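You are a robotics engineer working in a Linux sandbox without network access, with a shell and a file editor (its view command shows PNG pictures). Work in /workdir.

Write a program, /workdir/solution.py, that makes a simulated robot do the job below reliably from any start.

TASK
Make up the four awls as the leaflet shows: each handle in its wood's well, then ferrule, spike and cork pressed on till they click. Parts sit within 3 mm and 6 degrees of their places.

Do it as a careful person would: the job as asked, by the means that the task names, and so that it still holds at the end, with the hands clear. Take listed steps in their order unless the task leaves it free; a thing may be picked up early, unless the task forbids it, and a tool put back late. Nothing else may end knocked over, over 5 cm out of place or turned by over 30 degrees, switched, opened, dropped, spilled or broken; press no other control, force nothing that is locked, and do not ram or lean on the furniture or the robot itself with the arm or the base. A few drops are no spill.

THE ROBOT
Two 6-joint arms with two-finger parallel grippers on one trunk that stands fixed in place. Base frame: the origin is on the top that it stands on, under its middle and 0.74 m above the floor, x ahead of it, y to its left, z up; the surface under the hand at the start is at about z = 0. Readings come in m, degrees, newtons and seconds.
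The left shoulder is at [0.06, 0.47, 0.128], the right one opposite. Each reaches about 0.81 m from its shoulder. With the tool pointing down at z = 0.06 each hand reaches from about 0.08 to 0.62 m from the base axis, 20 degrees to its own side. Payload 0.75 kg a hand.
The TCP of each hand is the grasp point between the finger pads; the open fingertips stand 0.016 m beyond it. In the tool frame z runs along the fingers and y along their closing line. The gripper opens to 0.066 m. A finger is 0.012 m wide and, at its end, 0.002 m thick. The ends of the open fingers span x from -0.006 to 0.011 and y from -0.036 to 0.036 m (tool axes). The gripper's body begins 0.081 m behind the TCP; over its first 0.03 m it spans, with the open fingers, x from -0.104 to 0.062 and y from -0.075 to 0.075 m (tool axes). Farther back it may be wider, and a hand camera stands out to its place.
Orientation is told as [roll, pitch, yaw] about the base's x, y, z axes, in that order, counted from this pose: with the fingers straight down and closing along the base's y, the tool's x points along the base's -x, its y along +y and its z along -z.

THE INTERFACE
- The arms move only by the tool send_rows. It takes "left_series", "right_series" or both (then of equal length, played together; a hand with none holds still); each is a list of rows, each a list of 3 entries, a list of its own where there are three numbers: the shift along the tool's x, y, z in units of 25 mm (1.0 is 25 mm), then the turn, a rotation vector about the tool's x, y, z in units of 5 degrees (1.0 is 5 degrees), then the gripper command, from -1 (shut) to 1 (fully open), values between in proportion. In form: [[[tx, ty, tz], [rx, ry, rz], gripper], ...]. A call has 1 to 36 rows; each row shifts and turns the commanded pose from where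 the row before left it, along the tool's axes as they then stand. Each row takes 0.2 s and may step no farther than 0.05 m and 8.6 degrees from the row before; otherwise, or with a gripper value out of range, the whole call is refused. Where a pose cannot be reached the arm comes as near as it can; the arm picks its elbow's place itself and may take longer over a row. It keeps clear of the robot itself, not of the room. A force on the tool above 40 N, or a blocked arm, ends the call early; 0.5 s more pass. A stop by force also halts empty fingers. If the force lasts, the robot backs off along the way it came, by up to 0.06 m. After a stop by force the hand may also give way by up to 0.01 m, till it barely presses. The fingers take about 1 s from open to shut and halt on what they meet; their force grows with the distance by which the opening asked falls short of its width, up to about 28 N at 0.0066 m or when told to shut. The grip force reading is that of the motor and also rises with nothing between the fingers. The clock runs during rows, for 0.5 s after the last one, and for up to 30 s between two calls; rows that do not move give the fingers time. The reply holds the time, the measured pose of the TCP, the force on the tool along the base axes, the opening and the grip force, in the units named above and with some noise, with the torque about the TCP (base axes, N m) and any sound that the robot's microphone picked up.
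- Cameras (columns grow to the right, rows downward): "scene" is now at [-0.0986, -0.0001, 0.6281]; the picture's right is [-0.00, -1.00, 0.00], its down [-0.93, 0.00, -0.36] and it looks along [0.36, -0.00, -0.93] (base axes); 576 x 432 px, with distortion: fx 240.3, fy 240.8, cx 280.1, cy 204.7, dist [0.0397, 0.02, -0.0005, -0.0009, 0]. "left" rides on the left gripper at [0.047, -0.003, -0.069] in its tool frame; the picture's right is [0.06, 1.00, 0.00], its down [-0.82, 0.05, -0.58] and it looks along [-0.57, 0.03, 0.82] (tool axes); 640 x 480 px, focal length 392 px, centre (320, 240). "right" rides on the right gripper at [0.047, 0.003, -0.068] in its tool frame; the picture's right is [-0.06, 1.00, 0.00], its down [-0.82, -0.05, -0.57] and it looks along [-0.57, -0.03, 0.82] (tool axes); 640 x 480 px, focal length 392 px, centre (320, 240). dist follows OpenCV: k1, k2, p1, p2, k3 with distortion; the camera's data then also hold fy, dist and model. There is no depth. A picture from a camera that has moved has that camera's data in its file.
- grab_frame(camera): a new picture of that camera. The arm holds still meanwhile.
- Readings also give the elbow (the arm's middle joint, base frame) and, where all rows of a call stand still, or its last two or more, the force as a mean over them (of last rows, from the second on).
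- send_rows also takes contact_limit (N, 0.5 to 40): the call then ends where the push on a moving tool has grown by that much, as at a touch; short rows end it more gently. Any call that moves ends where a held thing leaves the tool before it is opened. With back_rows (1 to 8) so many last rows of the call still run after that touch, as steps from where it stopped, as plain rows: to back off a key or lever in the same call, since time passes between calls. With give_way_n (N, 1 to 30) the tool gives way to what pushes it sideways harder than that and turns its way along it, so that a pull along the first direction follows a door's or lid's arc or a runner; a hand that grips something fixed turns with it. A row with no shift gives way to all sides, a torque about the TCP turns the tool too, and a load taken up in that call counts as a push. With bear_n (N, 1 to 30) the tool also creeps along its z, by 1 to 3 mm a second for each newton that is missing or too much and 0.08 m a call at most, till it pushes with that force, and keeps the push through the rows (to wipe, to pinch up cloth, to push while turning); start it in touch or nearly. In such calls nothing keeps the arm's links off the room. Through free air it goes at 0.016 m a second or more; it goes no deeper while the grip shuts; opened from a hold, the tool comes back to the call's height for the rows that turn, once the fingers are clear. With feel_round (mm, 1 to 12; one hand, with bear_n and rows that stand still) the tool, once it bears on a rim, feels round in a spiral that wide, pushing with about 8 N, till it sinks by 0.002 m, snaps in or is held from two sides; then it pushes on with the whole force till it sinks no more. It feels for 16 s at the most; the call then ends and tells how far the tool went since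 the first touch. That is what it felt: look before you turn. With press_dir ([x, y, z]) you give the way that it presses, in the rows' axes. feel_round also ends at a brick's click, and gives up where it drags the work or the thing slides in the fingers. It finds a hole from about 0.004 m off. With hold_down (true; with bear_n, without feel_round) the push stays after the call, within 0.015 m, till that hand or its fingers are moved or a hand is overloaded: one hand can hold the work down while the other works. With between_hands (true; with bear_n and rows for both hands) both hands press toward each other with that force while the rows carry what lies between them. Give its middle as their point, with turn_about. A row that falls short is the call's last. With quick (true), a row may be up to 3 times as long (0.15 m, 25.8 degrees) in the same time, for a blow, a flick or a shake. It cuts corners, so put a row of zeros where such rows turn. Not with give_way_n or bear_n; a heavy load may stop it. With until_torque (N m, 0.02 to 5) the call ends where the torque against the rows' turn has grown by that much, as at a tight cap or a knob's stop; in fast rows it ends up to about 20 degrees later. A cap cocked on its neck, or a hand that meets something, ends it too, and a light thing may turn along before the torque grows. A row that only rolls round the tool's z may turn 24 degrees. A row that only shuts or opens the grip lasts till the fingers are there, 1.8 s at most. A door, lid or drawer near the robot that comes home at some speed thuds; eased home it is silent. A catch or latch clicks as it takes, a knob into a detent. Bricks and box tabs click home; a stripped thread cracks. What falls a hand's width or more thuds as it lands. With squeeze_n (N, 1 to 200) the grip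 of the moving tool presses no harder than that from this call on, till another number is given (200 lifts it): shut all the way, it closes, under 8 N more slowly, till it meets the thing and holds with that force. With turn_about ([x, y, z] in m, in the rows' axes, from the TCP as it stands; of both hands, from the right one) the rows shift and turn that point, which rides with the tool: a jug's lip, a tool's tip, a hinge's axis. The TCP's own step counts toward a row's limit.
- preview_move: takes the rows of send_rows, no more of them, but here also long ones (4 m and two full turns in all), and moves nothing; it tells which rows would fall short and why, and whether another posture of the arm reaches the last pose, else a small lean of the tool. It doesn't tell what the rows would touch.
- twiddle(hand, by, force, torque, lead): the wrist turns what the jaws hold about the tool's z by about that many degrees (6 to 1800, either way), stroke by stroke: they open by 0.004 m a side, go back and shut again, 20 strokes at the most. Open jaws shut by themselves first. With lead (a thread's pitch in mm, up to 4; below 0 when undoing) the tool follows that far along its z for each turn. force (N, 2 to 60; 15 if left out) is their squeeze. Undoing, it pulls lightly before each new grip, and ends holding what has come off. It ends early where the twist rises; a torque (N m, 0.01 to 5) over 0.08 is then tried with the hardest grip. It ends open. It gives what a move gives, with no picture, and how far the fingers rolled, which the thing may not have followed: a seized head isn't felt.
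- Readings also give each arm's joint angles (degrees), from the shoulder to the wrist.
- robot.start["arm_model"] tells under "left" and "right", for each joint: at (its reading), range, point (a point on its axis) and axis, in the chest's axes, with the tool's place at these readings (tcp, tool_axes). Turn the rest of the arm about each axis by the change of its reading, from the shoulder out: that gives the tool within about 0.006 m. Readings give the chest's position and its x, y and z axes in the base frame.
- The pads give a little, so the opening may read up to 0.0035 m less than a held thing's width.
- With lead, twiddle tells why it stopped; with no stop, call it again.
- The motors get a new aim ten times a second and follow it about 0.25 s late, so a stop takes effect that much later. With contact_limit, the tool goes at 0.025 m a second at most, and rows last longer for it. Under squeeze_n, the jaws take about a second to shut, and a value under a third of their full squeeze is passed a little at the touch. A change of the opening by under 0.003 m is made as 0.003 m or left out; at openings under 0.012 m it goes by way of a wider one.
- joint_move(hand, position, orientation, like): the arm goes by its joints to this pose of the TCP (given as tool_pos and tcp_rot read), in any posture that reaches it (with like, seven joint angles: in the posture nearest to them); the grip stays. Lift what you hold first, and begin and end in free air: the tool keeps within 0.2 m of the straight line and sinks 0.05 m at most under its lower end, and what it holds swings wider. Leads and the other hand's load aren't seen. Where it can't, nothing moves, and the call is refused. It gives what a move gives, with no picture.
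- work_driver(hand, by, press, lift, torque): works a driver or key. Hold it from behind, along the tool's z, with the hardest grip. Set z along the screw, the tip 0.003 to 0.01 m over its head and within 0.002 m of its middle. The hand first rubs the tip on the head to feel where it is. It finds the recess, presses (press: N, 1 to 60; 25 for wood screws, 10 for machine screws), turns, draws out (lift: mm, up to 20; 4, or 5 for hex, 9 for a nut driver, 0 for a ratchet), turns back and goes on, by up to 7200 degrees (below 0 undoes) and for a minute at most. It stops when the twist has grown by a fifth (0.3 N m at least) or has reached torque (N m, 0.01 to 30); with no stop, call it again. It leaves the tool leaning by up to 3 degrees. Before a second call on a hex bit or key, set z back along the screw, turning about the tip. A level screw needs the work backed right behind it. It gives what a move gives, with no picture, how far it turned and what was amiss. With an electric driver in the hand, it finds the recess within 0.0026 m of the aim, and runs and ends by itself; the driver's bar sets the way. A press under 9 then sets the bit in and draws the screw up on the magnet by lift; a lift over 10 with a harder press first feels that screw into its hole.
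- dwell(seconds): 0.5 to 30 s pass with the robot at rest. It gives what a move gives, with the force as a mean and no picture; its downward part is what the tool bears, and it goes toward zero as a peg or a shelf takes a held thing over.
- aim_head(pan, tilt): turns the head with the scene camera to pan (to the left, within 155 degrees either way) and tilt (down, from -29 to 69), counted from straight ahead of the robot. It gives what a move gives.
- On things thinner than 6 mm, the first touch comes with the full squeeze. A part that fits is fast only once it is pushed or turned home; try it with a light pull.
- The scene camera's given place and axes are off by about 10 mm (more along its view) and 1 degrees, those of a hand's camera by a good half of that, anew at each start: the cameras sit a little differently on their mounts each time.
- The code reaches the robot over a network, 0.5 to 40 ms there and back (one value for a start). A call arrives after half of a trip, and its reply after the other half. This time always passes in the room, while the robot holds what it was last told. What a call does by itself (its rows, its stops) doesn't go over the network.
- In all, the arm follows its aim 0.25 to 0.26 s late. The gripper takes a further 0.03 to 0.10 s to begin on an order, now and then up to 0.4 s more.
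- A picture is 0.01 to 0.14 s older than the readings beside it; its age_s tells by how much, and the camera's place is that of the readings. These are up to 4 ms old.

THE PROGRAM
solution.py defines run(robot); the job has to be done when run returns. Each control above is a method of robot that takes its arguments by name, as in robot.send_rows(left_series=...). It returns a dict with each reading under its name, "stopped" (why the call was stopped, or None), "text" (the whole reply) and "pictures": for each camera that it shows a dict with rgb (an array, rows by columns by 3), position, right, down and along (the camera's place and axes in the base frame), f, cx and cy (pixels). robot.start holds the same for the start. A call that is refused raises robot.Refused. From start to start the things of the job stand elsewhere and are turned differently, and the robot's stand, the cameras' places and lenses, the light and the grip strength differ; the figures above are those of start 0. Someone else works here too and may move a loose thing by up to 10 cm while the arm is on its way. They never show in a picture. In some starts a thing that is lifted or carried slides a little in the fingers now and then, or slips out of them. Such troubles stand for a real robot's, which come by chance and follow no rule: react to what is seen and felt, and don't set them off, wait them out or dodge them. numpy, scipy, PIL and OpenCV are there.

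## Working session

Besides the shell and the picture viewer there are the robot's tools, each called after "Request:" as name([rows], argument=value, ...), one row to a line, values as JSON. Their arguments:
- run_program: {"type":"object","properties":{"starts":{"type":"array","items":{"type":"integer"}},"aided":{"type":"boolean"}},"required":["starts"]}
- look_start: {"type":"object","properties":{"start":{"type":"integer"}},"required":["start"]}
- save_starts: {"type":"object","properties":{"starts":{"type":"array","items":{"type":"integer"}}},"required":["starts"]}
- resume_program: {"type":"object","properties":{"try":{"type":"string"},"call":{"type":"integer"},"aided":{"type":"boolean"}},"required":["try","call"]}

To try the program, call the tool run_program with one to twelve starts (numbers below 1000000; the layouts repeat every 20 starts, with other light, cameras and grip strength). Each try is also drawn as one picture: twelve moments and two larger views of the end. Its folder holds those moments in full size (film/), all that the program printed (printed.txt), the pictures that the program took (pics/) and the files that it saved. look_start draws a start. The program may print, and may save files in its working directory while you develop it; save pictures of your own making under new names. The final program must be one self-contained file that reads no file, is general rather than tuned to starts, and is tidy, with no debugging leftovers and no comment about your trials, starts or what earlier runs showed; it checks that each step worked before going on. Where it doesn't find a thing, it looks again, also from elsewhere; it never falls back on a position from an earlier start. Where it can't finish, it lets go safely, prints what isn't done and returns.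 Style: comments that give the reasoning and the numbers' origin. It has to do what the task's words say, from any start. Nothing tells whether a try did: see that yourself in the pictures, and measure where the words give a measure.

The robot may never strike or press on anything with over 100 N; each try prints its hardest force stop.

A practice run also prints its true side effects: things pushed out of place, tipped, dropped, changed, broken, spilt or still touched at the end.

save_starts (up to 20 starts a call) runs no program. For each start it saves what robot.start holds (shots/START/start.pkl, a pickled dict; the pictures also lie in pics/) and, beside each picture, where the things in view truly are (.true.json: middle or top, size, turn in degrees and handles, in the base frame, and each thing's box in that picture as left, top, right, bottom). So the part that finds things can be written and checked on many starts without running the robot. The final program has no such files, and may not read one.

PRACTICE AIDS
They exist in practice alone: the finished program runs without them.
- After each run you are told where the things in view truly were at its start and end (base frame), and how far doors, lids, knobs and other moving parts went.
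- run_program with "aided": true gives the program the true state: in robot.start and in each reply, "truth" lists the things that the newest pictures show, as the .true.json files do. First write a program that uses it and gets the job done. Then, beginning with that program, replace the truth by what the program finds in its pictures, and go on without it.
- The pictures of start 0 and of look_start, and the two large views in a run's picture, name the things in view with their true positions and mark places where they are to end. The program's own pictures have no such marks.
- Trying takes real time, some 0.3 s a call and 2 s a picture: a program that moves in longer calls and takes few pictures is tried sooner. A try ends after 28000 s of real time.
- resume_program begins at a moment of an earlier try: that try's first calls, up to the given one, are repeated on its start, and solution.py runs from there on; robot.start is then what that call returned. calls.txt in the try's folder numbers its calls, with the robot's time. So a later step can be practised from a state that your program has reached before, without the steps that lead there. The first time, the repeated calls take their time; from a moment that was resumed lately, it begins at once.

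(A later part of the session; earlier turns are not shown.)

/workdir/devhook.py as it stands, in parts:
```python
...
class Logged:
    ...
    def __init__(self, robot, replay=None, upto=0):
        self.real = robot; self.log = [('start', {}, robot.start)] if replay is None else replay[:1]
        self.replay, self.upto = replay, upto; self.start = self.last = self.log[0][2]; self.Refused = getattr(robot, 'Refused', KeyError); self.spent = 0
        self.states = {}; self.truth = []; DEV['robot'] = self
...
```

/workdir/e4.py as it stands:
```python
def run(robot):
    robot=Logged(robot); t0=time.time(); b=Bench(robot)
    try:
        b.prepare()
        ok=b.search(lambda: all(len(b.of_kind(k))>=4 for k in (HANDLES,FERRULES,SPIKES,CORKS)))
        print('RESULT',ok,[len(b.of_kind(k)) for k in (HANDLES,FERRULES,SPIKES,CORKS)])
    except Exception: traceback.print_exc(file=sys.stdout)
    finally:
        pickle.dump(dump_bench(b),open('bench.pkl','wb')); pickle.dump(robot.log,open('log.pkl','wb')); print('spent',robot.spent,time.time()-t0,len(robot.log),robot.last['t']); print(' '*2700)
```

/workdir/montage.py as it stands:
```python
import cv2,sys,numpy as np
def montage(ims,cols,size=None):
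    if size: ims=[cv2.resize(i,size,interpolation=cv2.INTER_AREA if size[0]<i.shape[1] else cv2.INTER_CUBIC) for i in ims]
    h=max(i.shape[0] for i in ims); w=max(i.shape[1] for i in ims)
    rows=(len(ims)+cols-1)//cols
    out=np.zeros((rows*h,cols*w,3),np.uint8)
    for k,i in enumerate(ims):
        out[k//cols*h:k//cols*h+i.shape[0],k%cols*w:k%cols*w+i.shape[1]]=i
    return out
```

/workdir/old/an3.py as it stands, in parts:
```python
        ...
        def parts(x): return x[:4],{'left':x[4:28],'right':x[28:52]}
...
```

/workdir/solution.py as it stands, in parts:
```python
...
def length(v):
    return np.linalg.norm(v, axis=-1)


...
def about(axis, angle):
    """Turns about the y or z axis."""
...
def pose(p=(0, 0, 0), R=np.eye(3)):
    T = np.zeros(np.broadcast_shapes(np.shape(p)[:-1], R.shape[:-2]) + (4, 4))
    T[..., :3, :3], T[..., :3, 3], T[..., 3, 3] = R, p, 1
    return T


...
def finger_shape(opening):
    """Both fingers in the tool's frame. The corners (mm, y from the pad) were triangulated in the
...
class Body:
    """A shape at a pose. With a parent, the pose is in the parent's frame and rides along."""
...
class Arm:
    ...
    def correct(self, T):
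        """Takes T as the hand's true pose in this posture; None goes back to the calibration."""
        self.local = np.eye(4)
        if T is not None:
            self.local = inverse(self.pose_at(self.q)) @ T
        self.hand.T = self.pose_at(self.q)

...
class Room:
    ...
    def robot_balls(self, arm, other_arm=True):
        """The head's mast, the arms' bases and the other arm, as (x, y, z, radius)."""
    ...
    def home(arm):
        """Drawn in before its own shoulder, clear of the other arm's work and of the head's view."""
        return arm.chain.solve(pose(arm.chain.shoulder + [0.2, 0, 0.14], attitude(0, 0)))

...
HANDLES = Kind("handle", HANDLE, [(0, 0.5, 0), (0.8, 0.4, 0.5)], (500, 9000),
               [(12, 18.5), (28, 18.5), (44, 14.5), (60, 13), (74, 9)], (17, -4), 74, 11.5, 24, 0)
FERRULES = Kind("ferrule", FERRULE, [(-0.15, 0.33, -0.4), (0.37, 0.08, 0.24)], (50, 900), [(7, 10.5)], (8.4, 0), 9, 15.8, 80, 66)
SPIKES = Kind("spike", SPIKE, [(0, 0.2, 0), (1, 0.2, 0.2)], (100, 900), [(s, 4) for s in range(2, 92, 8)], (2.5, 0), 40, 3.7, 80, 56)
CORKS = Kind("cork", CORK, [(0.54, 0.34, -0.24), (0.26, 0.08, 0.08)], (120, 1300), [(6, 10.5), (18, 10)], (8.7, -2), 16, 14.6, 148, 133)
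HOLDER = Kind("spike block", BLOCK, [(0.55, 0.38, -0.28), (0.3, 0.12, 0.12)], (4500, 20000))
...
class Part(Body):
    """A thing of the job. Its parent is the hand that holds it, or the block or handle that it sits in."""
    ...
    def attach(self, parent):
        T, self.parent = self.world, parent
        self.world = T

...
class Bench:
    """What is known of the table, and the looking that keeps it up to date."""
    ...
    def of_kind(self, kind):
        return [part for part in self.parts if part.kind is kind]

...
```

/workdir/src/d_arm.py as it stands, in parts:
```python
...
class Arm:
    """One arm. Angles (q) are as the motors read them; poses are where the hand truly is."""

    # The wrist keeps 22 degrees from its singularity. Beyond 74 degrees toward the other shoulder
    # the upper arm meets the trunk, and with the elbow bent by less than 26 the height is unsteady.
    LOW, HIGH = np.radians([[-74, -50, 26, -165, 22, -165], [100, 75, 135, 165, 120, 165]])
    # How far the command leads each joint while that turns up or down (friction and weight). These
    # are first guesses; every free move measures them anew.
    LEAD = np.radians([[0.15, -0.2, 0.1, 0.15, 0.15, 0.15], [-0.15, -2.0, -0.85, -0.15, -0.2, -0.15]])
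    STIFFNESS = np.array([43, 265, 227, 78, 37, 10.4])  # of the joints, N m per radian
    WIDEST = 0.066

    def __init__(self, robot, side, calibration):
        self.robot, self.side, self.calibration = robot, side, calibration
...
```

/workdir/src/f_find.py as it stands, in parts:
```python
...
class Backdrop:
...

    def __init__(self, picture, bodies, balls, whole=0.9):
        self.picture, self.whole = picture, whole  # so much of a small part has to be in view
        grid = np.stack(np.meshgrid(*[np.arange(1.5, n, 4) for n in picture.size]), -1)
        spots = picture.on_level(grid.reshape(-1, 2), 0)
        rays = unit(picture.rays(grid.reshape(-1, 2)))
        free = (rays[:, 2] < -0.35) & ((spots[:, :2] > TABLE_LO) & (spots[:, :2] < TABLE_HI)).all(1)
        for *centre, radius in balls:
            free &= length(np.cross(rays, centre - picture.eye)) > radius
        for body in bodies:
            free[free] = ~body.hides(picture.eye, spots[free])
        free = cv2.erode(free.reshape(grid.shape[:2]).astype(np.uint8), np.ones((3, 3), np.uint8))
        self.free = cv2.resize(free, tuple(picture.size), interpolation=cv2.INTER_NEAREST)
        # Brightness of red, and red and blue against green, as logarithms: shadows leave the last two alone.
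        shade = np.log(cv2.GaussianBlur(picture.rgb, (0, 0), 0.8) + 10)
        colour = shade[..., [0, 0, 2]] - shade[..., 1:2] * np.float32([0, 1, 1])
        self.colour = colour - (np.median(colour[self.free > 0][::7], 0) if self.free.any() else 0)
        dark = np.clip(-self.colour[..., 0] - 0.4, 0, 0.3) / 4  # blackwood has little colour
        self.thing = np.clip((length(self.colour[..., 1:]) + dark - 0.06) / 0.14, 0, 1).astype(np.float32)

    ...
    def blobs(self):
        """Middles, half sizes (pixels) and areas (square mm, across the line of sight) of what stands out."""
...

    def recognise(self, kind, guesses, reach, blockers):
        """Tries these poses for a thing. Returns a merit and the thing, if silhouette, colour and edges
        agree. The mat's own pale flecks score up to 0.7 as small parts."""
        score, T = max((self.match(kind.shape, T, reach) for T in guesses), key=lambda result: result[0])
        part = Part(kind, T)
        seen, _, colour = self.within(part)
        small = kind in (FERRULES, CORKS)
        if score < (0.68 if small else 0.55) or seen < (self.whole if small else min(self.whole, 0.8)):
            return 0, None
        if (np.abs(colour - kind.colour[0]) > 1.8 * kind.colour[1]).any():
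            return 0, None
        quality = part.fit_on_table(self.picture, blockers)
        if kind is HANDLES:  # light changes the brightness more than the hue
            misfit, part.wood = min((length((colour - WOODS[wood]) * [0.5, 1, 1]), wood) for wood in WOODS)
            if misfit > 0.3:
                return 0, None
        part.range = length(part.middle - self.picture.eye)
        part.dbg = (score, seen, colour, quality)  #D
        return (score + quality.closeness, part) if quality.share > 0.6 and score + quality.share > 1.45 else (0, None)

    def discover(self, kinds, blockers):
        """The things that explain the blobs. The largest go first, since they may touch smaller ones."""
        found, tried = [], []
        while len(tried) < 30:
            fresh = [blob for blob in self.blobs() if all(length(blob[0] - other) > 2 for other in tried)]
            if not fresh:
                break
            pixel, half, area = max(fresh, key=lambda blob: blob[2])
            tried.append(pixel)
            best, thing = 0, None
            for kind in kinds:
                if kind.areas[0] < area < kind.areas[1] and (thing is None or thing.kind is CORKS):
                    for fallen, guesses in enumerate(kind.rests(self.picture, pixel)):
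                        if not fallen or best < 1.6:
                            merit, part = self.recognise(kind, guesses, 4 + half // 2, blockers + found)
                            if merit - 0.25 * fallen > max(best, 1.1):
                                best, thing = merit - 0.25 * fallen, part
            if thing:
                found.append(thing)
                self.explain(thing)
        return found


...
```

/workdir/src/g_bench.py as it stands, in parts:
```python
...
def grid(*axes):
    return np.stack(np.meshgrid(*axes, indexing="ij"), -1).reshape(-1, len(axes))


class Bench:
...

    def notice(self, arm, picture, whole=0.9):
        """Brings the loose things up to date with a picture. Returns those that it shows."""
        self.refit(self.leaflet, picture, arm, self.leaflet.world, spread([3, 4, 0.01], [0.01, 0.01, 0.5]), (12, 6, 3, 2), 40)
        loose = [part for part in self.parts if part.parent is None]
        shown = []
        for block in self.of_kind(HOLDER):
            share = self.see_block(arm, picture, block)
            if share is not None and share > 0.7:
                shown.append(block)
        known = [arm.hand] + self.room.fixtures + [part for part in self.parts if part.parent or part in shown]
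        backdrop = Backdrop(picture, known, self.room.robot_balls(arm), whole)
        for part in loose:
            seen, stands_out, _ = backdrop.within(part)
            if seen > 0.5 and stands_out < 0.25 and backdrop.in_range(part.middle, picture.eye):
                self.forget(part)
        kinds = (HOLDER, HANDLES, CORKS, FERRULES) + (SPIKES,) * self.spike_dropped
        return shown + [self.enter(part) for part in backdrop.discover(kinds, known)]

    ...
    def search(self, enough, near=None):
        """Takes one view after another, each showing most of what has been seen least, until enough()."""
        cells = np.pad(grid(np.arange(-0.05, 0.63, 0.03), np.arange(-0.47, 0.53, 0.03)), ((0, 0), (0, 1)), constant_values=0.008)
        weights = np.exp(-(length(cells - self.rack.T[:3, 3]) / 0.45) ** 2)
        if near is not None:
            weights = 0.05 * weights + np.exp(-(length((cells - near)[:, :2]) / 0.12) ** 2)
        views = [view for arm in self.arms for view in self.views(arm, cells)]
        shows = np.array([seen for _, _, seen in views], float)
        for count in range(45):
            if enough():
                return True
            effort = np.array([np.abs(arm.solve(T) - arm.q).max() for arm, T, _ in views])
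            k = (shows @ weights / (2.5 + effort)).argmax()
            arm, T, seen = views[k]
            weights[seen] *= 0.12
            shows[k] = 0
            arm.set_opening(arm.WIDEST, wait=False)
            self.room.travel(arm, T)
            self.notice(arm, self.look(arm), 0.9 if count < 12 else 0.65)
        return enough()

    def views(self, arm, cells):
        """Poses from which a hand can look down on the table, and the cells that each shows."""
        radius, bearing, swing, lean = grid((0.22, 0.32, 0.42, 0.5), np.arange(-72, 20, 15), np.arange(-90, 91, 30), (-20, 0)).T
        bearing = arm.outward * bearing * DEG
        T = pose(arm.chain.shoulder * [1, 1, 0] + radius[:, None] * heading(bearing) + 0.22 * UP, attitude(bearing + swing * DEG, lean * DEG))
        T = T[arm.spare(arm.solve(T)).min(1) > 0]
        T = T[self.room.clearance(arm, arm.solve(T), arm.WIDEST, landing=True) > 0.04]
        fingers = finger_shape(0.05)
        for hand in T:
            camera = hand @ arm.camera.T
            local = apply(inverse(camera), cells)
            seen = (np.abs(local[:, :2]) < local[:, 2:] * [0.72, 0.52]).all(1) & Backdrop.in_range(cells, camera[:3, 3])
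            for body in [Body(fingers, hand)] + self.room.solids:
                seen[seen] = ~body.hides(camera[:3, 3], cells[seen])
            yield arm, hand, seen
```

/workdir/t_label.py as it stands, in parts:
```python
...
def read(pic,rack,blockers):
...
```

```bash
cd /workdir && cut -c1-170 runs/022_start14/printed.txt | grep -v '^ *$'; grep -v -e cal -e look -e '^ *$' runs/022_start10/printed.txt | cut -c1-150; ls -la runs/022_start10; python - <<'E'
import pickle
L=pickle.load(open('/workdir/runs/022_start10/log.pkl','rb'))
print([(n,list(r.get('pictures',{}))) for n,k,r in L[:14]]); print(L[1][2].keys())
E
```

```text
[13] cal left 1 -110.00 0.00 0.22 [ 3.4 -2.8  1.7 -2.6  0.6  1.4]
[15] cal left 2 -54.00 0.00 0.22 [-4.0 -2.9  0.4 -0.0  0.2 -0.3]
[17] cal left 3 2.00 0.00 0.22 [ 1.3  1.2  0.4  0.1 -0.1 -0.2]
[19] cal left 4 -96.00 30.00 0.26 [-0.8 -0.2 -0.1 -0.0  0.3 -0.0]
[21] cal left 5 -54.00 30.00 0.26 [ 0.4 -0.3  0.2  0.0 -0.1 -0.1]
[23] cal left 6 -26.00 30.00 0.26 [ 0.3 -0.0  0.1 -0.0 -0.2 -0.1]
[25] cal left 7 30.00 20.00 0.26 [ 0.5  0.4  0.2  0.1 -0.1  0.1]
[30] cal right 1 -110.00 0.00 0.22 [ 1.3 -8.1  1.8 -0.7  1.6 -3.0]
[32] cal right 2 -68.00 10.00 0.22 [ 0.1 -0.2  0.5 -0.1  0.1  0.2]
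[34] cal right 3 -26.00 0.00 0.22 [-1.1 -0.9  1.2 -0.3  0.1 -0.2]
[36] cal right 4 30.00 10.00 0.22 [-0.3  0.1  1.0  0.2 -0.1  0.0]
[38] cal right 5 -12.00 10.00 0.22 [0.4 0.2 0.2 0.1 0.0 0.2]
[40] cal right 6 -110.00 30.00 0.26 [-1.0  0.3 -0.4 -0.2 -0.0  0.1]
[42] cal right 7 -54.00 30.00 0.26 [ 0.2  0.6  0.4  0.0 -0.0  0.2]
[42] woods ['BLACKWOOD', 'BOXWOOD', 'PADAUK', 'PURPLEHEART'] rack [368.3 -13.0  33.8  -0.6] leaflet [167.8  -7.5 -34.0]
[45] look left True [ 0.1  0.1 -0.0 -0.1  0.0  0.0]
[45] new handle PADAUK [388.1 179.3  42.7] True [  1.0   1.0   1.0 205.0   0.8]
[45] new ferrule None [486.3 128.2   7.0] True [  1.0   1.0   0.9 112.0   0.8]
[45] new ferrule None [447.9  55.8   7.0] True [  1.0   1.0   0.9 113.0   0.8]
[48] look right False [0.0 0.0 0.0 0.0 0.0 0.0]
[48] new spike block None [ 295.3 -308.6   13.8] True [  0.8   1.0   0.9 129.0   0.9]
[48] new handle BOXWOOD [453.1 -83.2  42.7] True [  0.9   1.0   1.0 224.0   0.9]
[48] new cork None [ 469.3 -135.1    8.3] False [  0.9   1.0   0.9 138.0   0.7]
[48] new cork None [ 492.3 -197.1    8.3] False [  0.9   1.0   0.9 157.0   0.8]
[48] new ferrule None [ 551.5 -387.2    8.4] False [ 0.9  1.0  0.8 92.0  0.6]
[50] look right False [0.0 0.0 0.0 0.0 0.0 0.0]
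[50] new cork None [ 136.2 -123.6    8.3] False [  0.9   1.0   0.9 110.0   0.9]
[53] look left False [0.0 0.0 0.0 0.0 0.0 0.0]
[53] new handle BLACKWOOD [320.6 255.5  42.7] True [  0.9   1.0   1.0 212.0   0.8]
[55] look left False [0.0 0.0 0.0 0.0 0.0 0.0]
[55] new ferrule None [160.7  92.5   7.0] True [  0.9   1.0   0.9 113.0   0.8]
[58] look right False [0.0 0.0 0.0 0.0 0.0 0.0]
[58] forget ferrule [ 551.5 -387.2    8.4]
[58] new cork None [ 554.0 -389.9    8.3] False [ 1.0  1.0  0.9 99.0  0.8]
[60] look right True [ 0.0 -0.1 -0.1 -0.0 -0.0  0.1]
[60] new ferrule None [426.3 -20.1   7.0] True [  1.0   1.0   0.9 115.0   0.9]
[63] look left False [0.0 0.0 0.0 0.0 0.0 0.0]
[66] look right False [0.0 0.0 0.0 0.0 0.0 0.0]
[69] look left False [0.0 0.0 0.0 0.0 0.0 0.0]
[72] look right False [0.0 0.0 0.0 0.0 0.0 0.0]
[75] look left False [0.0 0.0 0.0 0.0 0.0 0.0]
[78] look right False [0.0 0.0 0.0 0.0 0.0 0.0]
[81] look left False [0.0 0.0 0.0 0.0 0.0 0.0]
[81] new handle PURPLEHEART [288.7 417.7  42.7] True [  1.0   1.0   0.9 193.0   0.7]
RESULT True [4, 4, 4, 4]
spent 132.96483492851257 144.54970932006836 81 184.1
[42] woods ['BLACKWOOD', 'BOXWOOD', 'PADAUK', 'PURPLEHEART'] rack [317.8  97.0  33.4   0.6] leaflet [165.2 -24.2 -34.0]
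[45] new handle BLACKWOOD [207.9 150.3  42.7] True [  0.9   1.0   0.9 207.0   0.7]
[45] new handle BOXWOOD [345.4 285.9  42.7] True [  0.9   1.0   1.0 215.0   0.9]
[45] new handle PADAUK [208.7 241.1  42.7] True [  0.9   0.9   0.9 174.0   0.8]
[45] new ferrule None [452.9 390.6   7.0] True [  1.0   1.0   0.9 110.0   0.8]
[45] new ferrule None [399.4 182.1   7.0] True [  1.0   1.0   0.9 111.0   0.8]
[48] new cork None [206.6  83.1   8.3] False [  0.9   1.0   1.0 172.0   0.9]
[48] new ferrule None [ 368.9 -161.1    7.0] True [ 0.9  1.0  1.0 96.0  0.9]
[50] new cork None [420.6 -99.3   8.3] False [  1.0   1.0   0.8 136.0   0.7]
[55] new ferrule None [378.7  58.5   7.0] True [  1.0   1.0   0.9 111.0   0.9]
[66] new spike block None [ 251.2 -228.9   13.8] True [  0.8   1.0   1.0 132.0   1.0]
[66] new cork None [ 338.2 -334.7    8.3] False [  0.9   1.0   1.0 105.0   0.9]
[81] new handle PURPLEHEART [180.1 416.7  42.7] True [  0.8   0.7   0.9 192.0   0.7]
[84] new cork None [258.2 -34.7   8.3] False [ 0.9  0.7  1.0 65.0  1.0]
RESULT True [4, 4, 4, 4]
spent 142.07254481315613 156.48602557182312 84 196.5
total 37132
drwxr-xr-x  4 agent agent     4096 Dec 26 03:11 .
drwxr-xr-x 33 agent agent     4096 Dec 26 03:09 ..
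-rw-r--r--  1 agent agent  2600361 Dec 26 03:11 bench.pkl
-rw-r--r--  1 agent agent     1715 Jan  1  1970 calls.txt
drwxr-xr-x  2 agent agent     4096 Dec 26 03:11 film
-rw-r--r--  1 agent agent  1189631 Jan  1  1970 film.png
-rw-r--r--  1 agent agent 34114664 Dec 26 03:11 log.pkl
drwxr-xr-x  2 agent agent     4096 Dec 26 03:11 pics
-rw-r--r--  1 agent agent     5709 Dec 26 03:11 printed.txt
-rw-r--r--  1 agent agent    85550 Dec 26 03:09 solution.py
[('start', ['scene', 'right', 'left']), ('send_rows', []), ('joint_move', []), ('send_rows', []), ('send_rows', []), ('joint_move', []), ('send_rows', []), ('aim_head', []), ('grab_frame', ['scene']), ('send_rows', []), ('grab_frame', ['left']), ('send_rows', []), ('grab_frame', ['left']), ('send_rows', [])]
dict_keys(['stopped', 'text', 't', 'left_tool_pos', 'left_tcp_rot', 'left_force', 'left_wrist_torque', 'left_opening', 'left_finger_force', 'left_joint angles', 'left_elbow', 'right_tool_pos', 'right_tcp_rot', 'right_force', 'right_wrist_torque', 'right_opening', 'right_finger_force', 'right_joint angles', 'right_elbow', "left joints allow a turn about the tool's z of", 'chest position', 'chest axes', 'head pan, tilt', 'truth', 'pictures'])
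```

```bash
cd /workdir && python - <<'E'
p='src/f_find.py'; s=open(p).read()
s=s.replace('''    def __init__(self, picture, bodies, balls, whole=0.9):
        self.picture, self.whole = picture, whole  # so much of a small part has to be in view
''','''    def __init__(self, picture, bodies, balls):
        self.picture = picture
''')
s=s.replace("def recognise(self, kind, guesses, reach, blockers):","def recognise(self, kind, guesses, reach, blockers, keen):")
s=s.replace("seen < (self.whole if small else min(self.whole, 0.8))","seen < (0.65 if keen else 0.9 if small else 0.8)")
s=s.replace('''    def discover(self, kinds, blockers):
        """The things that explain the blobs. The largest go first, since they may touch smaller ones."""''','''    def discover(self, kinds, blockers, keen):
        """The things that explain the blobs. The largest go first, since they may touch smaller ones.
        A keen look also allows for things that have fallen over or are partly hidden."""''')
s=s.replace("if not fallen or best < 1.6:","if not fallen or (keen and best < 1.6):").replace("blockers + found)","blockers + found, keen)")
open(p,'w').write(s)
p='src/g_bench.py'; s=open(p).read()
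s=s.replace("def notice(self, arm, picture, whole=0.9):","def notice(self, arm, picture, keen):").replace("self.room.robot_balls(arm), whole)","self.room.robot_balls(arm))")
s=s.replace("backdrop.discover(kinds, known)","backdrop.discover(kinds, known, keen)")
s=s.replace("0.9 if count < 12 else 0.65)","keen=near is not None or count >= 10)").replace("weights[seen] *= 0.12","weights[seen] *= 0.04")
s=s.replace("grid((0.22, 0.32, 0.42, 0.5), np.arange(-72, 20, 15), np.arange(-90, 91, 30), (-20, 0))","grid((0.2, 0.3, 0.4, 0.5), np.arange(-72, 20, 15), np.arange(-120, 121, 40), (-25, 0))")
s=s.replace('''            for body in [Body(fingers, hand)] + self.room.solids:''','''            seen &= (length(cells[:, None] - bases[:, :3]) > bases[:, 3]).all(1)
            for body in [Body(fingers, hand)] + self.room.solids:''').replace("fingers = finger_shape(0.05)","fingers, bases = finger_shape(0.05), self.room.robot_balls(arm, False)")
open(p,'w').write(s)
p='src/d_arm.py'; s=open(p).read()
s=s.replace("[100, 75, 135, 165, 120, 165]","[100, 70, 145, 165, 120, 165]")
open(p,'w').write(s)
E
sed -i "s/ pickle.dump(robot.log,open('log.pkl','wb'));//" e4.py; cat src/[a-h]_*.py devhook.py e4.py > solution.py; python -c "import solution"
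```

```text
(no output)
```

Request:
run_program(starts=[1,2,3,4,6,7,8,9], aided=true)

```text
start 1: the program ran to its end; ended at 214 s after 96 calls; force stops 0; side effects: none; picture: runs/023_start1/film.png
truly, at the start (base frame, m): blackwood handle middle [0.303, 0.178, 0.04], turned 8.0 degrees; boxwood handle middle [0.272, 0.427, 0.04], turned 12.0 degrees; padauk handle middle [0.345, 0.424, 0.04], turned -37.0 degrees; purpleheart handle middle [0.249, 0.162, 0.04], turned -71.0 degrees; brass ferrule middle [0.198, 0.368, 0.007], turned 109.0 degrees; steel spike middle [0.504, -0.147, 0.052], turned 105.0 degrees; cork guard middle [0.179, -0.186, 0.008], turned 81.0 degrees; brass ferrule middle [0.21, 0.243, 0.007], turned -88.0 degrees; steel spike middle [0.515, -0.186, 0.052], turned 105.0 degrees; cork guard middle [0.232, -0.266, 0.008], turned -30.0 degrees; brass ferrule middle [0.407, 0.339, 0.007], turned -90.0 degrees; steel spike middle [0.525, -0.225, 0.052], turned 105.0 degrees; cork guard middle [0.35, -0.106, 0.008], turned -110.0 degrees; brass ferrule middle [0.177, 0.284, 0.007], turned -147.0 degrees; steel spike middle [0.536, -0.263, 0.052], turned 105.0 degrees; cork guard middle [0.274, -0.109, 0.008], turned -7.0 degrees
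truly, at the end (base frame, m): blackwood handle middle [0.303, 0.178, 0.04], turned 8.0 degrees; boxwood handle middle [0.272, 0.427, 0.04], turned 12.0 degrees; padauk handle middle [0.345, 0.424, 0.04], turned -37.0 degrees; purpleheart handle middle [0.249, 0.162, 0.04], turned -71.0 degrees; brass ferrule middle [0.198, 0.368, 0.007], turned 109.0 degrees; steel spike middle [0.504, -0.147, 0.052], turned 105.0 degrees; cork guard middle [0.179, -0.186, 0.008], turned 81.0 degrees; brass ferrule middle [0.21, 0.243, 0.007], turned -88.0 degrees; steel spike middle [0.515, -0.186, 0.052], turned 105.0 degrees; cork guard middle [0.232, -0.266, 0.008], turned -30.0 degrees; brass ferrule middle [0.407, 0.339, 0.007], turned -90.0 degrees; steel spike middle [0.525, -0.225, 0.052], turned 105.0 degrees; cork guard middle [0.35, -0.106, 0.008], turned -110.0 degrees; brass ferrule middle [0.177, 0.284, 0.007], turned -147.0 degrees; steel spike middle [0.536, -0.263, 0.052], turned 105.0 degrees; cork guard middle [0.274, -0.109, 0.008], turned -7.0 degrees

start 2: the program ran to its end; ended at 111 s after 51 calls; force stops 0; side effects: none; picture: runs/023_start2/film.png
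truly, at the start (base frame, m): blackwood handle middle [0.162, 0.32, 0.04], turned -168.0 degrees; boxwood handle middle [0.313, 0.064, 0.04], turned -12.0 degrees; padauk handle middle [0.095, 0.012, 0.04], turned -90.0 degrees; purpleheart handle middle [0.002, 0.2, 0.04], turned -27.0 degrees; brass ferrule middle [0.282, -0.105, 0.007], turned -31.0 degrees; steel spike middle [0.311, -0.225, 0.052], turned 91.0 degrees; cork guard middle [0.32, 0.008, 0.008], turned 112.0 degrees; brass ferrule middle [0.271, 0.216, 0.007], turned -88.0 degrees; steel spike middle [0.312, -0.265, 0.052], turned 91.0 degrees; cork guard middle [0.218, -0.412, 0.008], turned 157.0 degrees; brass ferrule middle [0.09, -0.072, 0.007], turned 120.0 degrees; steel spike middle [0.312, -0.305, 0.052], turned 91.0 degrees; cork guard middle [0.302, -0.167, 0.008], turned -133.0 degrees; brass ferrule middle [0.176, 0.173, 0.007], turned -180.0 degrees; steel spike middle [0.313, -0.345, 0.052], turned 91.0 degrees; cork guard middle [0.238, -0.191, 0.008], turned 171.0 degrees
truly, at the end (base frame, m): blackwood handle middle [0.162, 0.32, 0.04], turned -168.0 degrees; boxwood handle middle [0.313, 0.064, 0.04], turned -12.0 degrees; padauk handle middle [0.095, 0.012, 0.04], turned -90.0 degrees; purpleheart handle middle [0.002, 0.2, 0.04], turned -27.0 degrees; brass ferrule middle [0.282, -0.105, 0.007], turned -31.0 degrees; steel spike middle [0.311, -0.225, 0.052], turned 91.0 degrees; cork guard middle [0.32, 0.008, 0.008], turned 112.0 degrees; brass ferrule middle [0.271, 0.216, 0.007], turned -88.0 degrees; steel spike middle [0.312, -0.265, 0.052], turned 91.0 degrees; cork guard middle [0.218, -0.412, 0.008], turned 157.0 degrees; brass ferrule middle [0.09, -0.072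, 0.007], turned 120.0 degrees; steel spike middle [0.312, -0.305, 0.052], turned 91.0 degrees; cork guard middle [0.302, -0.167, 0.008], turned -133.0 degrees; brass ferrule middle [0.176, 0.173, 0.007], turned -180.0 degrees; steel spike middle [0.313, -0.345, 0.052], turned 91.0 degrees; cork guard middle [0.238, -0.191, 0.008], turned 171.0 degrees

start 3: the program ran to its end; ended at 136 s after 60 calls; force stops 0; side effects: none; picture: runs/023_start3/film.png
truly, at the start (base frame, m): blackwood handle middle [0.253, 0.304, 0.04], turned -85.0 degrees; boxwood handle middle [0.363, 0.345, 0.04], turned 106.0 degrees; padauk handle middle [0.276, 0.431, 0.04], turned 152.0 degrees; purpleheart handle middle [0.335, 0.027, 0.04], turned -20.0 degrees; brass ferrule middle [0.338, 0.184, 0.007], turned -117.0 degrees; steel spike middle [0.375, -0.125, 0.052], turned 77.0 degrees; cork guard middle [0.238, -0.122, 0.008], turned -145.0 degrees; brass ferrule middle [0.333, 0.425, 0.007], turned 161.0 degrees; steel spike middle [0.366, -0.164, 0.052], turned 77.0 degrees; cork guard middle [0.129, 0.092, 0.008], turned -71.0 degrees; brass ferrule middle [0.147, -0.017, 0.007], turned 58.0 degrees; steel spike middle [0.357, -0.203, 0.052], turned 77.0 degrees; cork guard middle [0.371, -0.066, 0.008], turned -143.0 degrees; brass ferrule middle [0.029, 0.229, 0.007], turned 56.0 degrees; steel spike middle [0.348, -0.242, 0.052], turned 77.0 degrees; cork guard middle [0.179, -0.277, 0.008], turned -81.0 degrees
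truly, at the end (base frame, m): blackwood handle middle [0.253, 0.304, 0.04], turned -85.0 degrees; padauk handle middle [0.276, 0.431, 0.04], turned 152.0 degrees; purpleheart handle middle [0.335, 0.027, 0.04], turned -20.0 degrees; brass ferrule middle [0.338, 0.184, 0.007], turned -117.0 degrees; steel spike middle [0.375, -0.125, 0.052], turned 77.0 degrees; cork guard middle [0.238, -0.122, 0.008], turned -145.0 degrees; brass ferrule middle [0.333, 0.425, 0.007], turned 161.0 degrees; steel spike middle [0.366, -0.164, 0.052], turned 77.0 degrees; cork guard middle [0.129, 0.092, 0.008], turned -71.0 degrees; brass ferrule middle [0.147, -0.017, 0.007], turned 58.0 degrees; steel spike middle [0.357, -0.203, 0.052], turned 77.0 degrees; cork guard middle [0.371, -0.066, 0.008], turned -143.0 degrees; brass ferrule middle [0.029, 0.229, 0.007], turned 56.0 degrees; steel spike middle [0.348, -0.242, 0.052], turned 77.0 degrees; cork guard middle [0.179, -0.277, 0.008], turned -81.0 degrees; star knob middle [0.23, -0.52, 0.012], turned 90.0 degrees

start 4: the program ran to its end; ended at 138 s after 65 calls; force stops 0; side effects: none; picture: runs/023_start4/film.png
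truly, at the start (base frame, m): blackwood handle middle [0.371, 0.37, 0.04], turned 41.0 degrees; boxwood handle middle [0.172, 0.138, 0.04], turned 85.0 degrees; padauk handle middle [0.015, 0.144, 0.04], turned -132.0 degrees; purpleheart handle middle [0.295, 0.307, 0.04], turned 160.0 degrees; brass ferrule middle [0.377, 0.074, 0.007], turned 132.0 degrees; steel spike middle [0.227, -0.166, 0.052], turned 83.0 degrees; cork guard middle [0.039, -0.21, 0.008], turned -43.0 degrees; brass ferrule middle [0.178, -0.029, 0.007], turned -111.0 degrees; steel spike middle [0.222, -0.205, 0.052], turned 83.0 degrees; cork guard middle [0.282, -0.123, 0.008], turned 177.0 degrees; brass ferrule middle [0.311, 0.367, 0.007], turned -20.0 degrees; steel spike middle [0.217, -0.245, 0.052], turned 83.0 degrees; cork guard middle [0.383, 0.121, 0.008], turned 107.0 degrees; brass ferrule middle [0.134, 0.286, 0.007], turned 88.0 degrees; steel spike middle [0.212, -0.285, 0.052], turned 83.0 degrees; cork guard middle [0.349, -0.043, 0.008], turned 133.0 degrees
truly, at the end (base frame, m): blackwood handle middle [0.371, 0.37, 0.04], turned 41.0 degrees; boxwood handle middle [0.172, 0.138, 0.04], turned 85.0 degrees; padauk handle middle [0.015, 0.144, 0.04], turned -132.0 degrees; purpleheart handle middle [0.295, 0.307, 0.04], turned 160.0 degrees; brass ferrule middle [0.377, 0.074, 0.007], turned 132.0 degrees; steel spike middle [0.227, -0.166, 0.052], turned 83.0 degrees; cork guard middle [0.039, -0.21, 0.008], turned -43.0 degrees; brass ferrule middle [0.178, -0.029, 0.007], turned -111.0 degrees; steel spike middle [0.222, -0.205, 0.052], turned 83.0 degrees; cork guard middle [0.282, -0.123, 0.008], turned 177.0 degrees; brass ferrule middle [0.311, 0.367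, 0.007], turned -20.0 degrees; steel spike middle [0.217, -0.245, 0.052], turned 83.0 degrees; cork guard middle [0.383, 0.121, 0.008], turned 107.0 degrees; brass ferrule middle [0.134, 0.286, 0.007], turned 88.0 degrees; steel spike middle [0.212, -0.285, 0.052], turned 83.0 degrees; cork guard middle [0.349, -0.043, 0.008], turned 133.0 degrees

start 6: the program ran to its end; ended at 179 s after 76 calls; force stops 1, the hardest at 40 N; side effects: none; picture: runs/023_start6/film.png
truly, at the start (base frame, m): blackwood handle middle [0.443, 0.298, 0.04], turned 68.0 degrees; boxwood handle middle [0.36, -0.116, 0.04], turned 103.0 degrees; padauk handle middle [0.085, 0.029, 0.04], turned 83.0 degrees; purpleheart handle middle [0.164, 0.342, 0.04], turned 113.0 degrees; brass ferrule middle [0.182, 0.234, 0.007], turned 158.0 degrees; steel spike middle [0.211, -0.251, 0.052], turned 69.0 degrees; cork guard middle [0.31, 0.034, 0.008], turned 71.0 degrees; brass ferrule middle [0.118, 0.193, 0.007], turned -156.0 degrees; steel spike middle [0.197, -0.288, 0.052], turned 69.0 degrees; cork guard middle [0.174, -0.091, 0.008], turned -62.0 degrees; brass ferrule middle [0.181, 0.167, 0.007], turned 115.0 degrees; steel spike middle [0.183, -0.326, 0.052], turned 69.0 degrees; cork guard middle [0.141, -0.136, 0.008], turned -108.0 degrees; brass ferrule middle [0.351, 0.117, 0.007], turned 46.0 degrees; steel spike middle [0.169, -0.363, 0.052], turned 69.0 degrees; cork guard middle [0.349, -0.174, 0.008], turned -73.0 degrees
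truly, at the end (base frame, m): blackwood handle middle [0.443, 0.298, 0.04], turned 68.0 degrees; boxwood handle middle [0.36, -0.116, 0.04], turned 103.0 degrees; padauk handle middle [0.085, 0.029, 0.04], turned 83.0 degrees; purpleheart handle middle [0.164, 0.342, 0.04], turned 113.0 degrees; brass ferrule middle [0.182, 0.234, 0.007], turned 158.0 degrees; steel spike middle [0.211, -0.251, 0.052], turned 69.0 degrees; brass ferrule middle [0.118, 0.193, 0.007], turned -156.0 degrees; steel spike middle [0.197, -0.288, 0.052], turned 69.0 degrees; cork guard middle [0.174, -0.091, 0.008], turned -62.0 degrees; brass ferrule middle [0.181, 0.167, 0.007], turned 115.0 degrees; steel spike middle [0.183, -0.326, 0.052], turned 69.0 degrees; cork guard middle [0.141, -0.136, 0.008], turned -108.0 degrees; brass ferrule middle [0.351, 0.117, 0.007], turned 46.0 degrees; steel spike middle [0.169, -0.363, 0.052], turned 69.0 degrees; cork guard middle [0.349, -0.174, 0.008], turned -73.0 degrees; leaflet middle [0.509, -0.021, 0.133], turned -92.0 degrees

start 7: the program ran to its end; ended at 160 s after 72 calls; force stops 0; side effects: none; picture: runs/023_start7/film.png
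truly, at the start (base frame, m): blackwood handle middle [0.106, 0.21, 0.04], turned 97.0 degrees; boxwood handle middle [0.233, 0.41, 0.04], turned -36.0 degrees; padauk handle middle [0.358, 0.32, 0.04], turned -109.0 degrees; purpleheart handle middle [0.258, 0.346, 0.04], turned 37.0 degrees; brass ferrule middle [0.182, 0.078, 0.007], turned -108.0 degrees; steel spike middle [0.371, -0.07, 0.052], turned 65.0 degrees; cork guard middle [0.325, -0.313, 0.008], turned 98.0 degrees; brass ferrule middle [0.053, 0.21, 0.007], turned 64.0 degrees; steel spike middle [0.354, -0.106, 0.052], turned 65.0 degrees; cork guard middle [0.282, -0.25, 0.008], turned 30.0 degrees; brass ferrule middle [0.049, 0.064, 0.007], turned 168.0 degrees; steel spike middle [0.337, -0.143, 0.052], turned 65.0 degrees; cork guard middle [0.332, -0.001, 0.008], turned -39.0 degrees; brass ferrule middle [0.391, 0.17, 0.007], turned 4.0 degrees; steel spike middle [0.32, -0.179, 0.052], turned 65.0 degrees; cork guard middle [0.35, -0.242, 0.008], turned -141.0 degrees
truly, at the end (base frame, m): blackwood handle middle [0.106, 0.21, 0.04], turned 97.0 degrees; boxwood handle middle [0.233, 0.41, 0.04], turned -36.0 degrees; padauk handle middle [0.358, 0.32, 0.04], turned -109.0 degrees; purpleheart handle middle [0.258, 0.346, 0.04], turned 37.0 degrees; brass ferrule middle [0.182, 0.078, 0.007], turned -108.0 degrees; steel spike middle [0.371, -0.07, 0.052], turned 65.0 degrees; cork guard middle [0.325, -0.313, 0.008], turned 98.0 degrees; brass ferrule middle [0.053, 0.21, 0.007], turned 64.0 degrees; steel spike middle [0.354, -0.106, 0.052], turned 65.0 degrees; cork guard middle [0.282, -0.25, 0.008], turned 30.0 degrees; brass ferrule middle [0.049, 0.064, 0.007], turned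 168.0 degrees; steel spike middle [0.337, -0.143, 0.052], turned 65.0 degrees; cork guard middle [0.332, -0.001, 0.008], turned -39.0 degrees; steel spike middle [0.32, -0.179, 0.052], turned 65.0 degrees; cork guard middle [0.35, -0.242, 0.008], turned -141.0 degrees; star knob middle [0.23, -0.47, 0.012], turned 90.0 degrees

start 8: the program ran to its end; ended at 141 s after 69 calls; force stops 0; side effects: none; picture: runs/023_start8/film.png
truly, at the start (base frame, m): blackwood handle middle [0.212, 0.452, 0.04], turned -88.0 degrees; boxwood handle middle [0.216, 0.185, 0.04], turned 17.0 degrees; padauk handle middle [0.365, 0.143, 0.04], turned 136.0 degrees; purpleheart handle middle [0.311, 0.299, 0.04], turned -81.0 degrees; brass ferrule middle [0.395, 0.067, 0.007], turned 81.0 degrees; steel spike middle [0.384, -0.151, 0.052], turned 110.0 degrees; cork guard middle [0.433, 0.194, 0.008], turned -150.0 degrees; brass ferrule middle [0.051, 0.201, 0.007], turned 23.0 degrees; steel spike middle [0.398, -0.189, 0.052], turned 110.0 degrees; cork guard middle [0.317, -0.094, 0.008], turned 123.0 degrees; brass ferrule middle [0.122, 0.061, 0.007], turned 142.0 degrees; steel spike middle [0.411, -0.226, 0.052], turned 110.0 degrees; cork guard middle [0.19, -0.363, 0.008], turned -10.0 degrees; brass ferrule middle [0.234, 0.132, 0.007], turned -63.0 degrees; steel spike middle [0.424, -0.264, 0.052], turned 110.0 degrees; cork guard middle [0.438, 0.049, 0.008], turned 57.0 degrees
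truly, at the end (base frame, m): blackwood handle middle [0.212, 0.452, 0.04], turned -88.0 degrees; boxwood handle middle [0.216, 0.185, 0.04], turned 17.0 degrees; padauk handle middle [0.365, 0.143, 0.04], turned 136.0 degrees; purpleheart handle middle [0.311, 0.299, 0.04], turned -81.0 degrees; brass ferrule middle [0.395, 0.067, 0.007], turned 81.0 degrees; steel spike middle [0.384, -0.151, 0.052], turned 110.0 degrees; cork guard middle [0.433, 0.194, 0.008], turned -150.0 degrees; brass ferrule middle [0.051, 0.201, 0.007], turned 23.0 degrees; steel spike middle [0.398, -0.189, 0.052], turned 110.0 degrees; cork guard middle [0.317, -0.094, 0.008], turned 123.0 degrees; brass ferrule middle [0.122, 0.061, 0.007], turned 142.0 degrees; steel spike middle [0.411, -0.226, 0.052], turned 110.0 degrees; cork guard middle [0.19, -0.363, 0.008], turned -10.0 degrees; brass ferrule middle [0.234, 0.132, 0.007], turned -63.0 degrees; steel spike middle [0.424, -0.264, 0.052], turned 110.0 degrees; cork guard middle [0.438, 0.049, 0.008], turned 57.0 degrees

start 9: the program ran to its end; ended at 130 s after 64 calls; force stops 0; side effects: none; picture: runs/023_start9/film.png
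truly, at the start (base frame, m): blackwood handle middle [0.402, 0.29, 0.04], turned -149.0 degrees; boxwood handle middle [0.153, 0.329, 0.04], turned -172.0 degrees; padauk handle middle [0.244, 0.329, 0.04], turned -123.0 degrees; purpleheart handle middle [0.46, 0.075, 0.04], turned -101.0 degrees; brass ferrule middle [0.46, 0.393, 0.007], turned 6.0 degrees; steel spike middle [0.458, -0.167, 0.052], turned 63.0 degrees; cork guard middle [0.124, -0.199, 0.008], turned 99.0 degrees; brass ferrule middle [0.152, 0.07, 0.007], turned -75.0 degrees; steel spike middle [0.44, -0.203, 0.052], turned 63.0 degrees; cork guard middle [0.559, -0.313, 0.008], turned -30.0 degrees; brass ferrule middle [0.18, 0.114, 0.007], turned 125.0 degrees; steel spike middle [0.422, -0.239, 0.052], turned 63.0 degrees; cork guard middle [0.225, -0.096, 0.008], turned 14.0 degrees; brass ferrule middle [0.436, 0.236, 0.007], turned 69.0 degrees; steel spike middle [0.404, -0.274, 0.052], turned 63.0 degrees; cork guard middle [0.493, -0.009, 0.008], turned 118.0 degrees
truly, at the end (base frame, m): blackwood handle middle [0.402, 0.29, 0.04], turned -149.0 degrees; boxwood handle middle [0.153, 0.329, 0.04], turned -172.0 degrees; padauk handle middle [0.244, 0.329, 0.04], turned -123.0 degrees; purpleheart handle middle [0.46, 0.075, 0.04], turned -101.0 degrees; brass ferrule middle [0.46, 0.393, 0.007], turned 6.0 degrees; steel spike middle [0.458, -0.167, 0.052], turned 63.0 degrees; cork guard middle [0.124, -0.199, 0.008], turned 99.0 degrees; brass ferrule middle [0.152, 0.07, 0.007], turned -75.0 degrees; steel spike middle [0.44, -0.203, 0.052], turned 63.0 degrees; cork guard middle [0.559, -0.313, 0.008], turned -30.0 degrees; brass ferrule middle [0.18, 0.114, 0.007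], turned 125.0 degrees; steel spike middle [0.422, -0.239, 0.052], turned 63.0 degrees; cork guard middle [0.225, -0.096, 0.008], turned 14.0 degrees; brass ferrule middle [0.436, 0.236, 0.007], turned 69.0 degrees; steel spike middle [0.404, -0.274, 0.052], turned 63.0 degrees; cork guard middle [0.493, -0.009, 0.008], turned 118.0 degrees
```

```bash
cd /workdir; for d in runs/023_*; do echo $d $(grep RESULT $d/printed.txt) $(grep -c look $d/printed.txt) $(grep -c 'cal ' $d/printed.txt); grep -e '!!' -e forget -e Error -e Setback -e REFUSED $d/printed.txt | cut -c1-250; done; grep -B22 'Setback:' runs/023_start6/printed.txt | cut -c1-160; tail -3 runs/023_start6/calls.txt; grep -B22 'Setback:' runs/023_start2/printed.txt | cut -c1-160
```

```text
runs/023_start1 RESULT True [4, 4, 4, 4] 21 14
runs/023_start2 RESULT True [4, 4, 4, 4] 4 14
runs/023_start3 RESULT True [4, 4, 4, 4] 7 14
runs/023_start4 RESULT True [4, 4, 4, 4] 9 14
runs/023_start6 12 14
[77] !! stopped in row 15 (right hand): the force on the tool passed its limit at 40 N (the readings are from after the stop); the commanded pose is now the measured one None
    raise Setback(reply["stopped"] or "a pose was out of reach")
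<run_path>.Setback: stopped in row 15 (right hand): the force on the tool passed its limit at 40 N (the readings are from after the stop); the commanded pose is now the measured one
runs/023_start7 RESULT True [4, 4, 4, 4] 11 14
runs/023_start8 RESULT True [4, 4, 4, 4] 11 14
runs/023_start9 RESULT True [4, 4, 4, 4] 9 14
[67] look left False [0.0 0.0 0.0 0.0 0.0 0.0]
[70] look right False [0.0 0.0 0.0 0.0 0.0 0.0]
[72] look right True [0.3 0.7 0.2 0.1 0.0 0.1]
[75] look left False [0.0 0.0 0.0 0.0 0.0 0.0]
[77] !! stopped in row 15 (right hand): the force on the tool passed its limit at 40 N (the readings are from after the stop); the commanded pose is now the mea
Traceback (most recent call last):
  File "solution.py", line 1569, in run
    ok=b.search(lambda: all(len(b.of_kind(k))>=4 for k in (HANDLES,FERRULES,SPIKES,CORKS)))
  File "solution.py", line 1362, in search
    self.room.travel(arm, T)
    ~~~~~~~~~~~~~~~~^^^^^^^^
  File "solution.py", line 877, in travel
    arm.swing(self.route(arm, arm.solve(goal)) or [arm.q])
    ~~~~~~~~~^^^^^^^^^^^^^^^^^^^^^^^^^^^^^^^^^^^^^^^^^^^^^
  File "solution.py", line 713, in swing
    self.follow(path[:-1])
    ~~~~~~~~~~~^^^^^^^^^^^
  File "solution.py", line 699, in follow
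    self.send(commands)
    ~~~~~~~~~^^^^^^^^^^
  File "solution.py", line 678, in send
    raise Setback(reply["stopped"] or "a pose was out of reach")
<run_path>.Setback: stopped in row 15 (right hand): the force on the tool passed its limit at 40 N (the readings are from after the stop); the commanded pose is
74 172.9 s grab_frame
75 175.5 s send_rows
76 179.1 s send_rows
```

```bash
cd /workdir && ls runs/023_start6/film; wc -l solution.py; cat >> dev.py <<'E'
def note(*a): print(*[('%.2f' % x if isinstance(x, (float, np.floating)) else x) for x in a])
KN={k.name:k for k in (HANDLES,FERRULES,SPIKES,CORKS,HOLDER)}
class Fake:
    def __init__(self,start): self.start=start
def load_bench(f):
    d=pickle.load(open(f,'rb')); b=Bench(Fake(d['start'])); c=b.calibration; c.x[:]=d['x']; c.rack.T=pose(c.x[24:27],about(Z,c.x[27])); b.leaflet.T=d['leaflet']; b.woods=d['woods']
    b.room.fixtures+=[b.rack,b.leaflet]
    for a,T in zip(b.arms,d['cams']): a.camera.T=T; a.q=b.room.home(a); a.correct(None)
    for n,w,T,par in d['parts']:
        p=Part(KN[n],T); p.wood=w; b.parts.append(p)
        if par: p.attach(b.of_kind(HOLDER)[0])
    return b
E
python - <<'E'
from dev import *
b=load_bench('runs/023_start6/bench.pkl')
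for p in b.parts: print(p.kind.name,p.wood,p.middle*1e3)
import os
fs=sorted(glob.glob('runs/023_start6/film/*')); print(fs)
E
```

```text
00_0s.png
01_13s.png
02_23s.png
03_44s.png
04_56s.png
05_69s.png
06_83s.png
07_97s.png
08_113s.png
09_138s.png
10_160s.png
11_179s.png
1573 solution.py
handle PADAUK [83.78 29.90 42.74]
ferrule None [346.59 116.46   7.00]
ferrule None [176.11 167.64   7.00]
ferrule None [179.95 235.21   7.00]
spike block None [ 188.46 -305.50   13.75]
spike None [ 209.43 -249.28   53.62]
spike None [ 195.45 -286.76   53.62]
spike None [ 181.47 -324.24   53.62]
spike None [ 167.49 -361.72   53.62]
handle BOXWOOD [ 359.01 -115.29   42.74]
cork None [ 138.60 -133.74    8.28]
cork None [172.32 -88.69   8.28]
cork None [ 348.03 -173.68    8.28]
handle BLACKWOOD [442.39 301.21  42.74]
ferrule None [115.45 193.63   7.00]
handle PURPLEHEART [162.08 344.18  42.74]
['runs/023_start6/film/00_0s.png', 'runs/023_start6/film/01_13s.png', 'runs/023_start6/film/02_23s.png', 'runs/023_start6/film/03_44s.png', 'runs/023_start6/film/04_56s.png', 'runs/023_start6/film/05_69s.png', 'runs/023_start6/film/06_83s.png', 'runs/023_start6/film/07_97s.png', 'runs/023_start6/film/08_113s.png', 'runs/023_start6/film/09_138s.png', 'runs/023_start6/film/10_160s.png', 'runs/023_start6/film/11_179s.png']
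```

View /workdir/runs/023_start6/film.png

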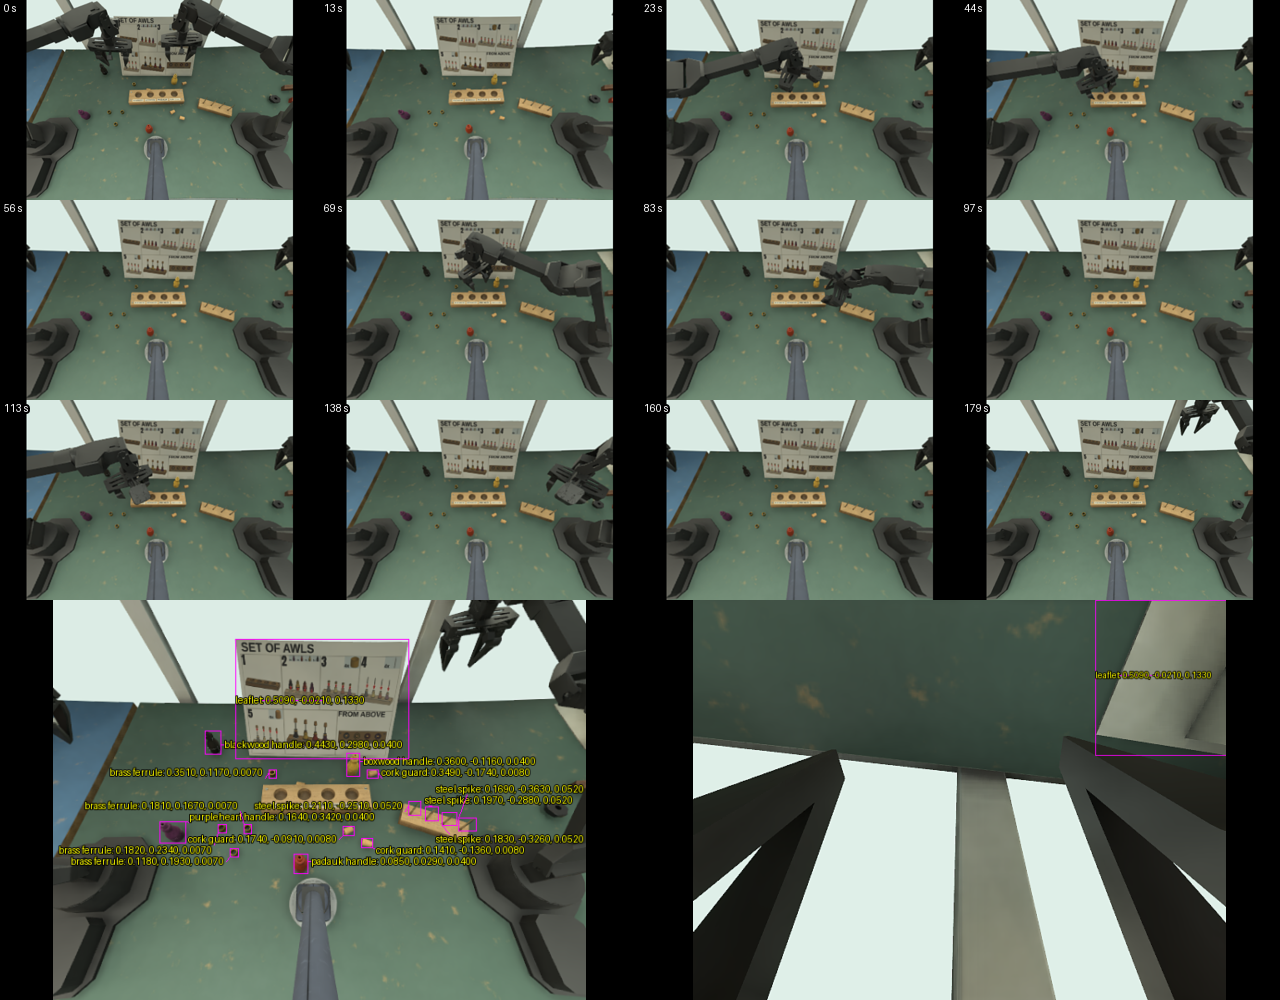

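```bash
cd /workdir && cat > solution.py <<'E'
def run(robot):
    print(robot.start['text'][:1500])
    for pan,tilt in ((-35,30),(-70,35),(40,30)):
        robot.aim_head(pan=pan,tilt=tilt); robot.grab_frame(camera='scene')
E
```

```text
(no output)
```

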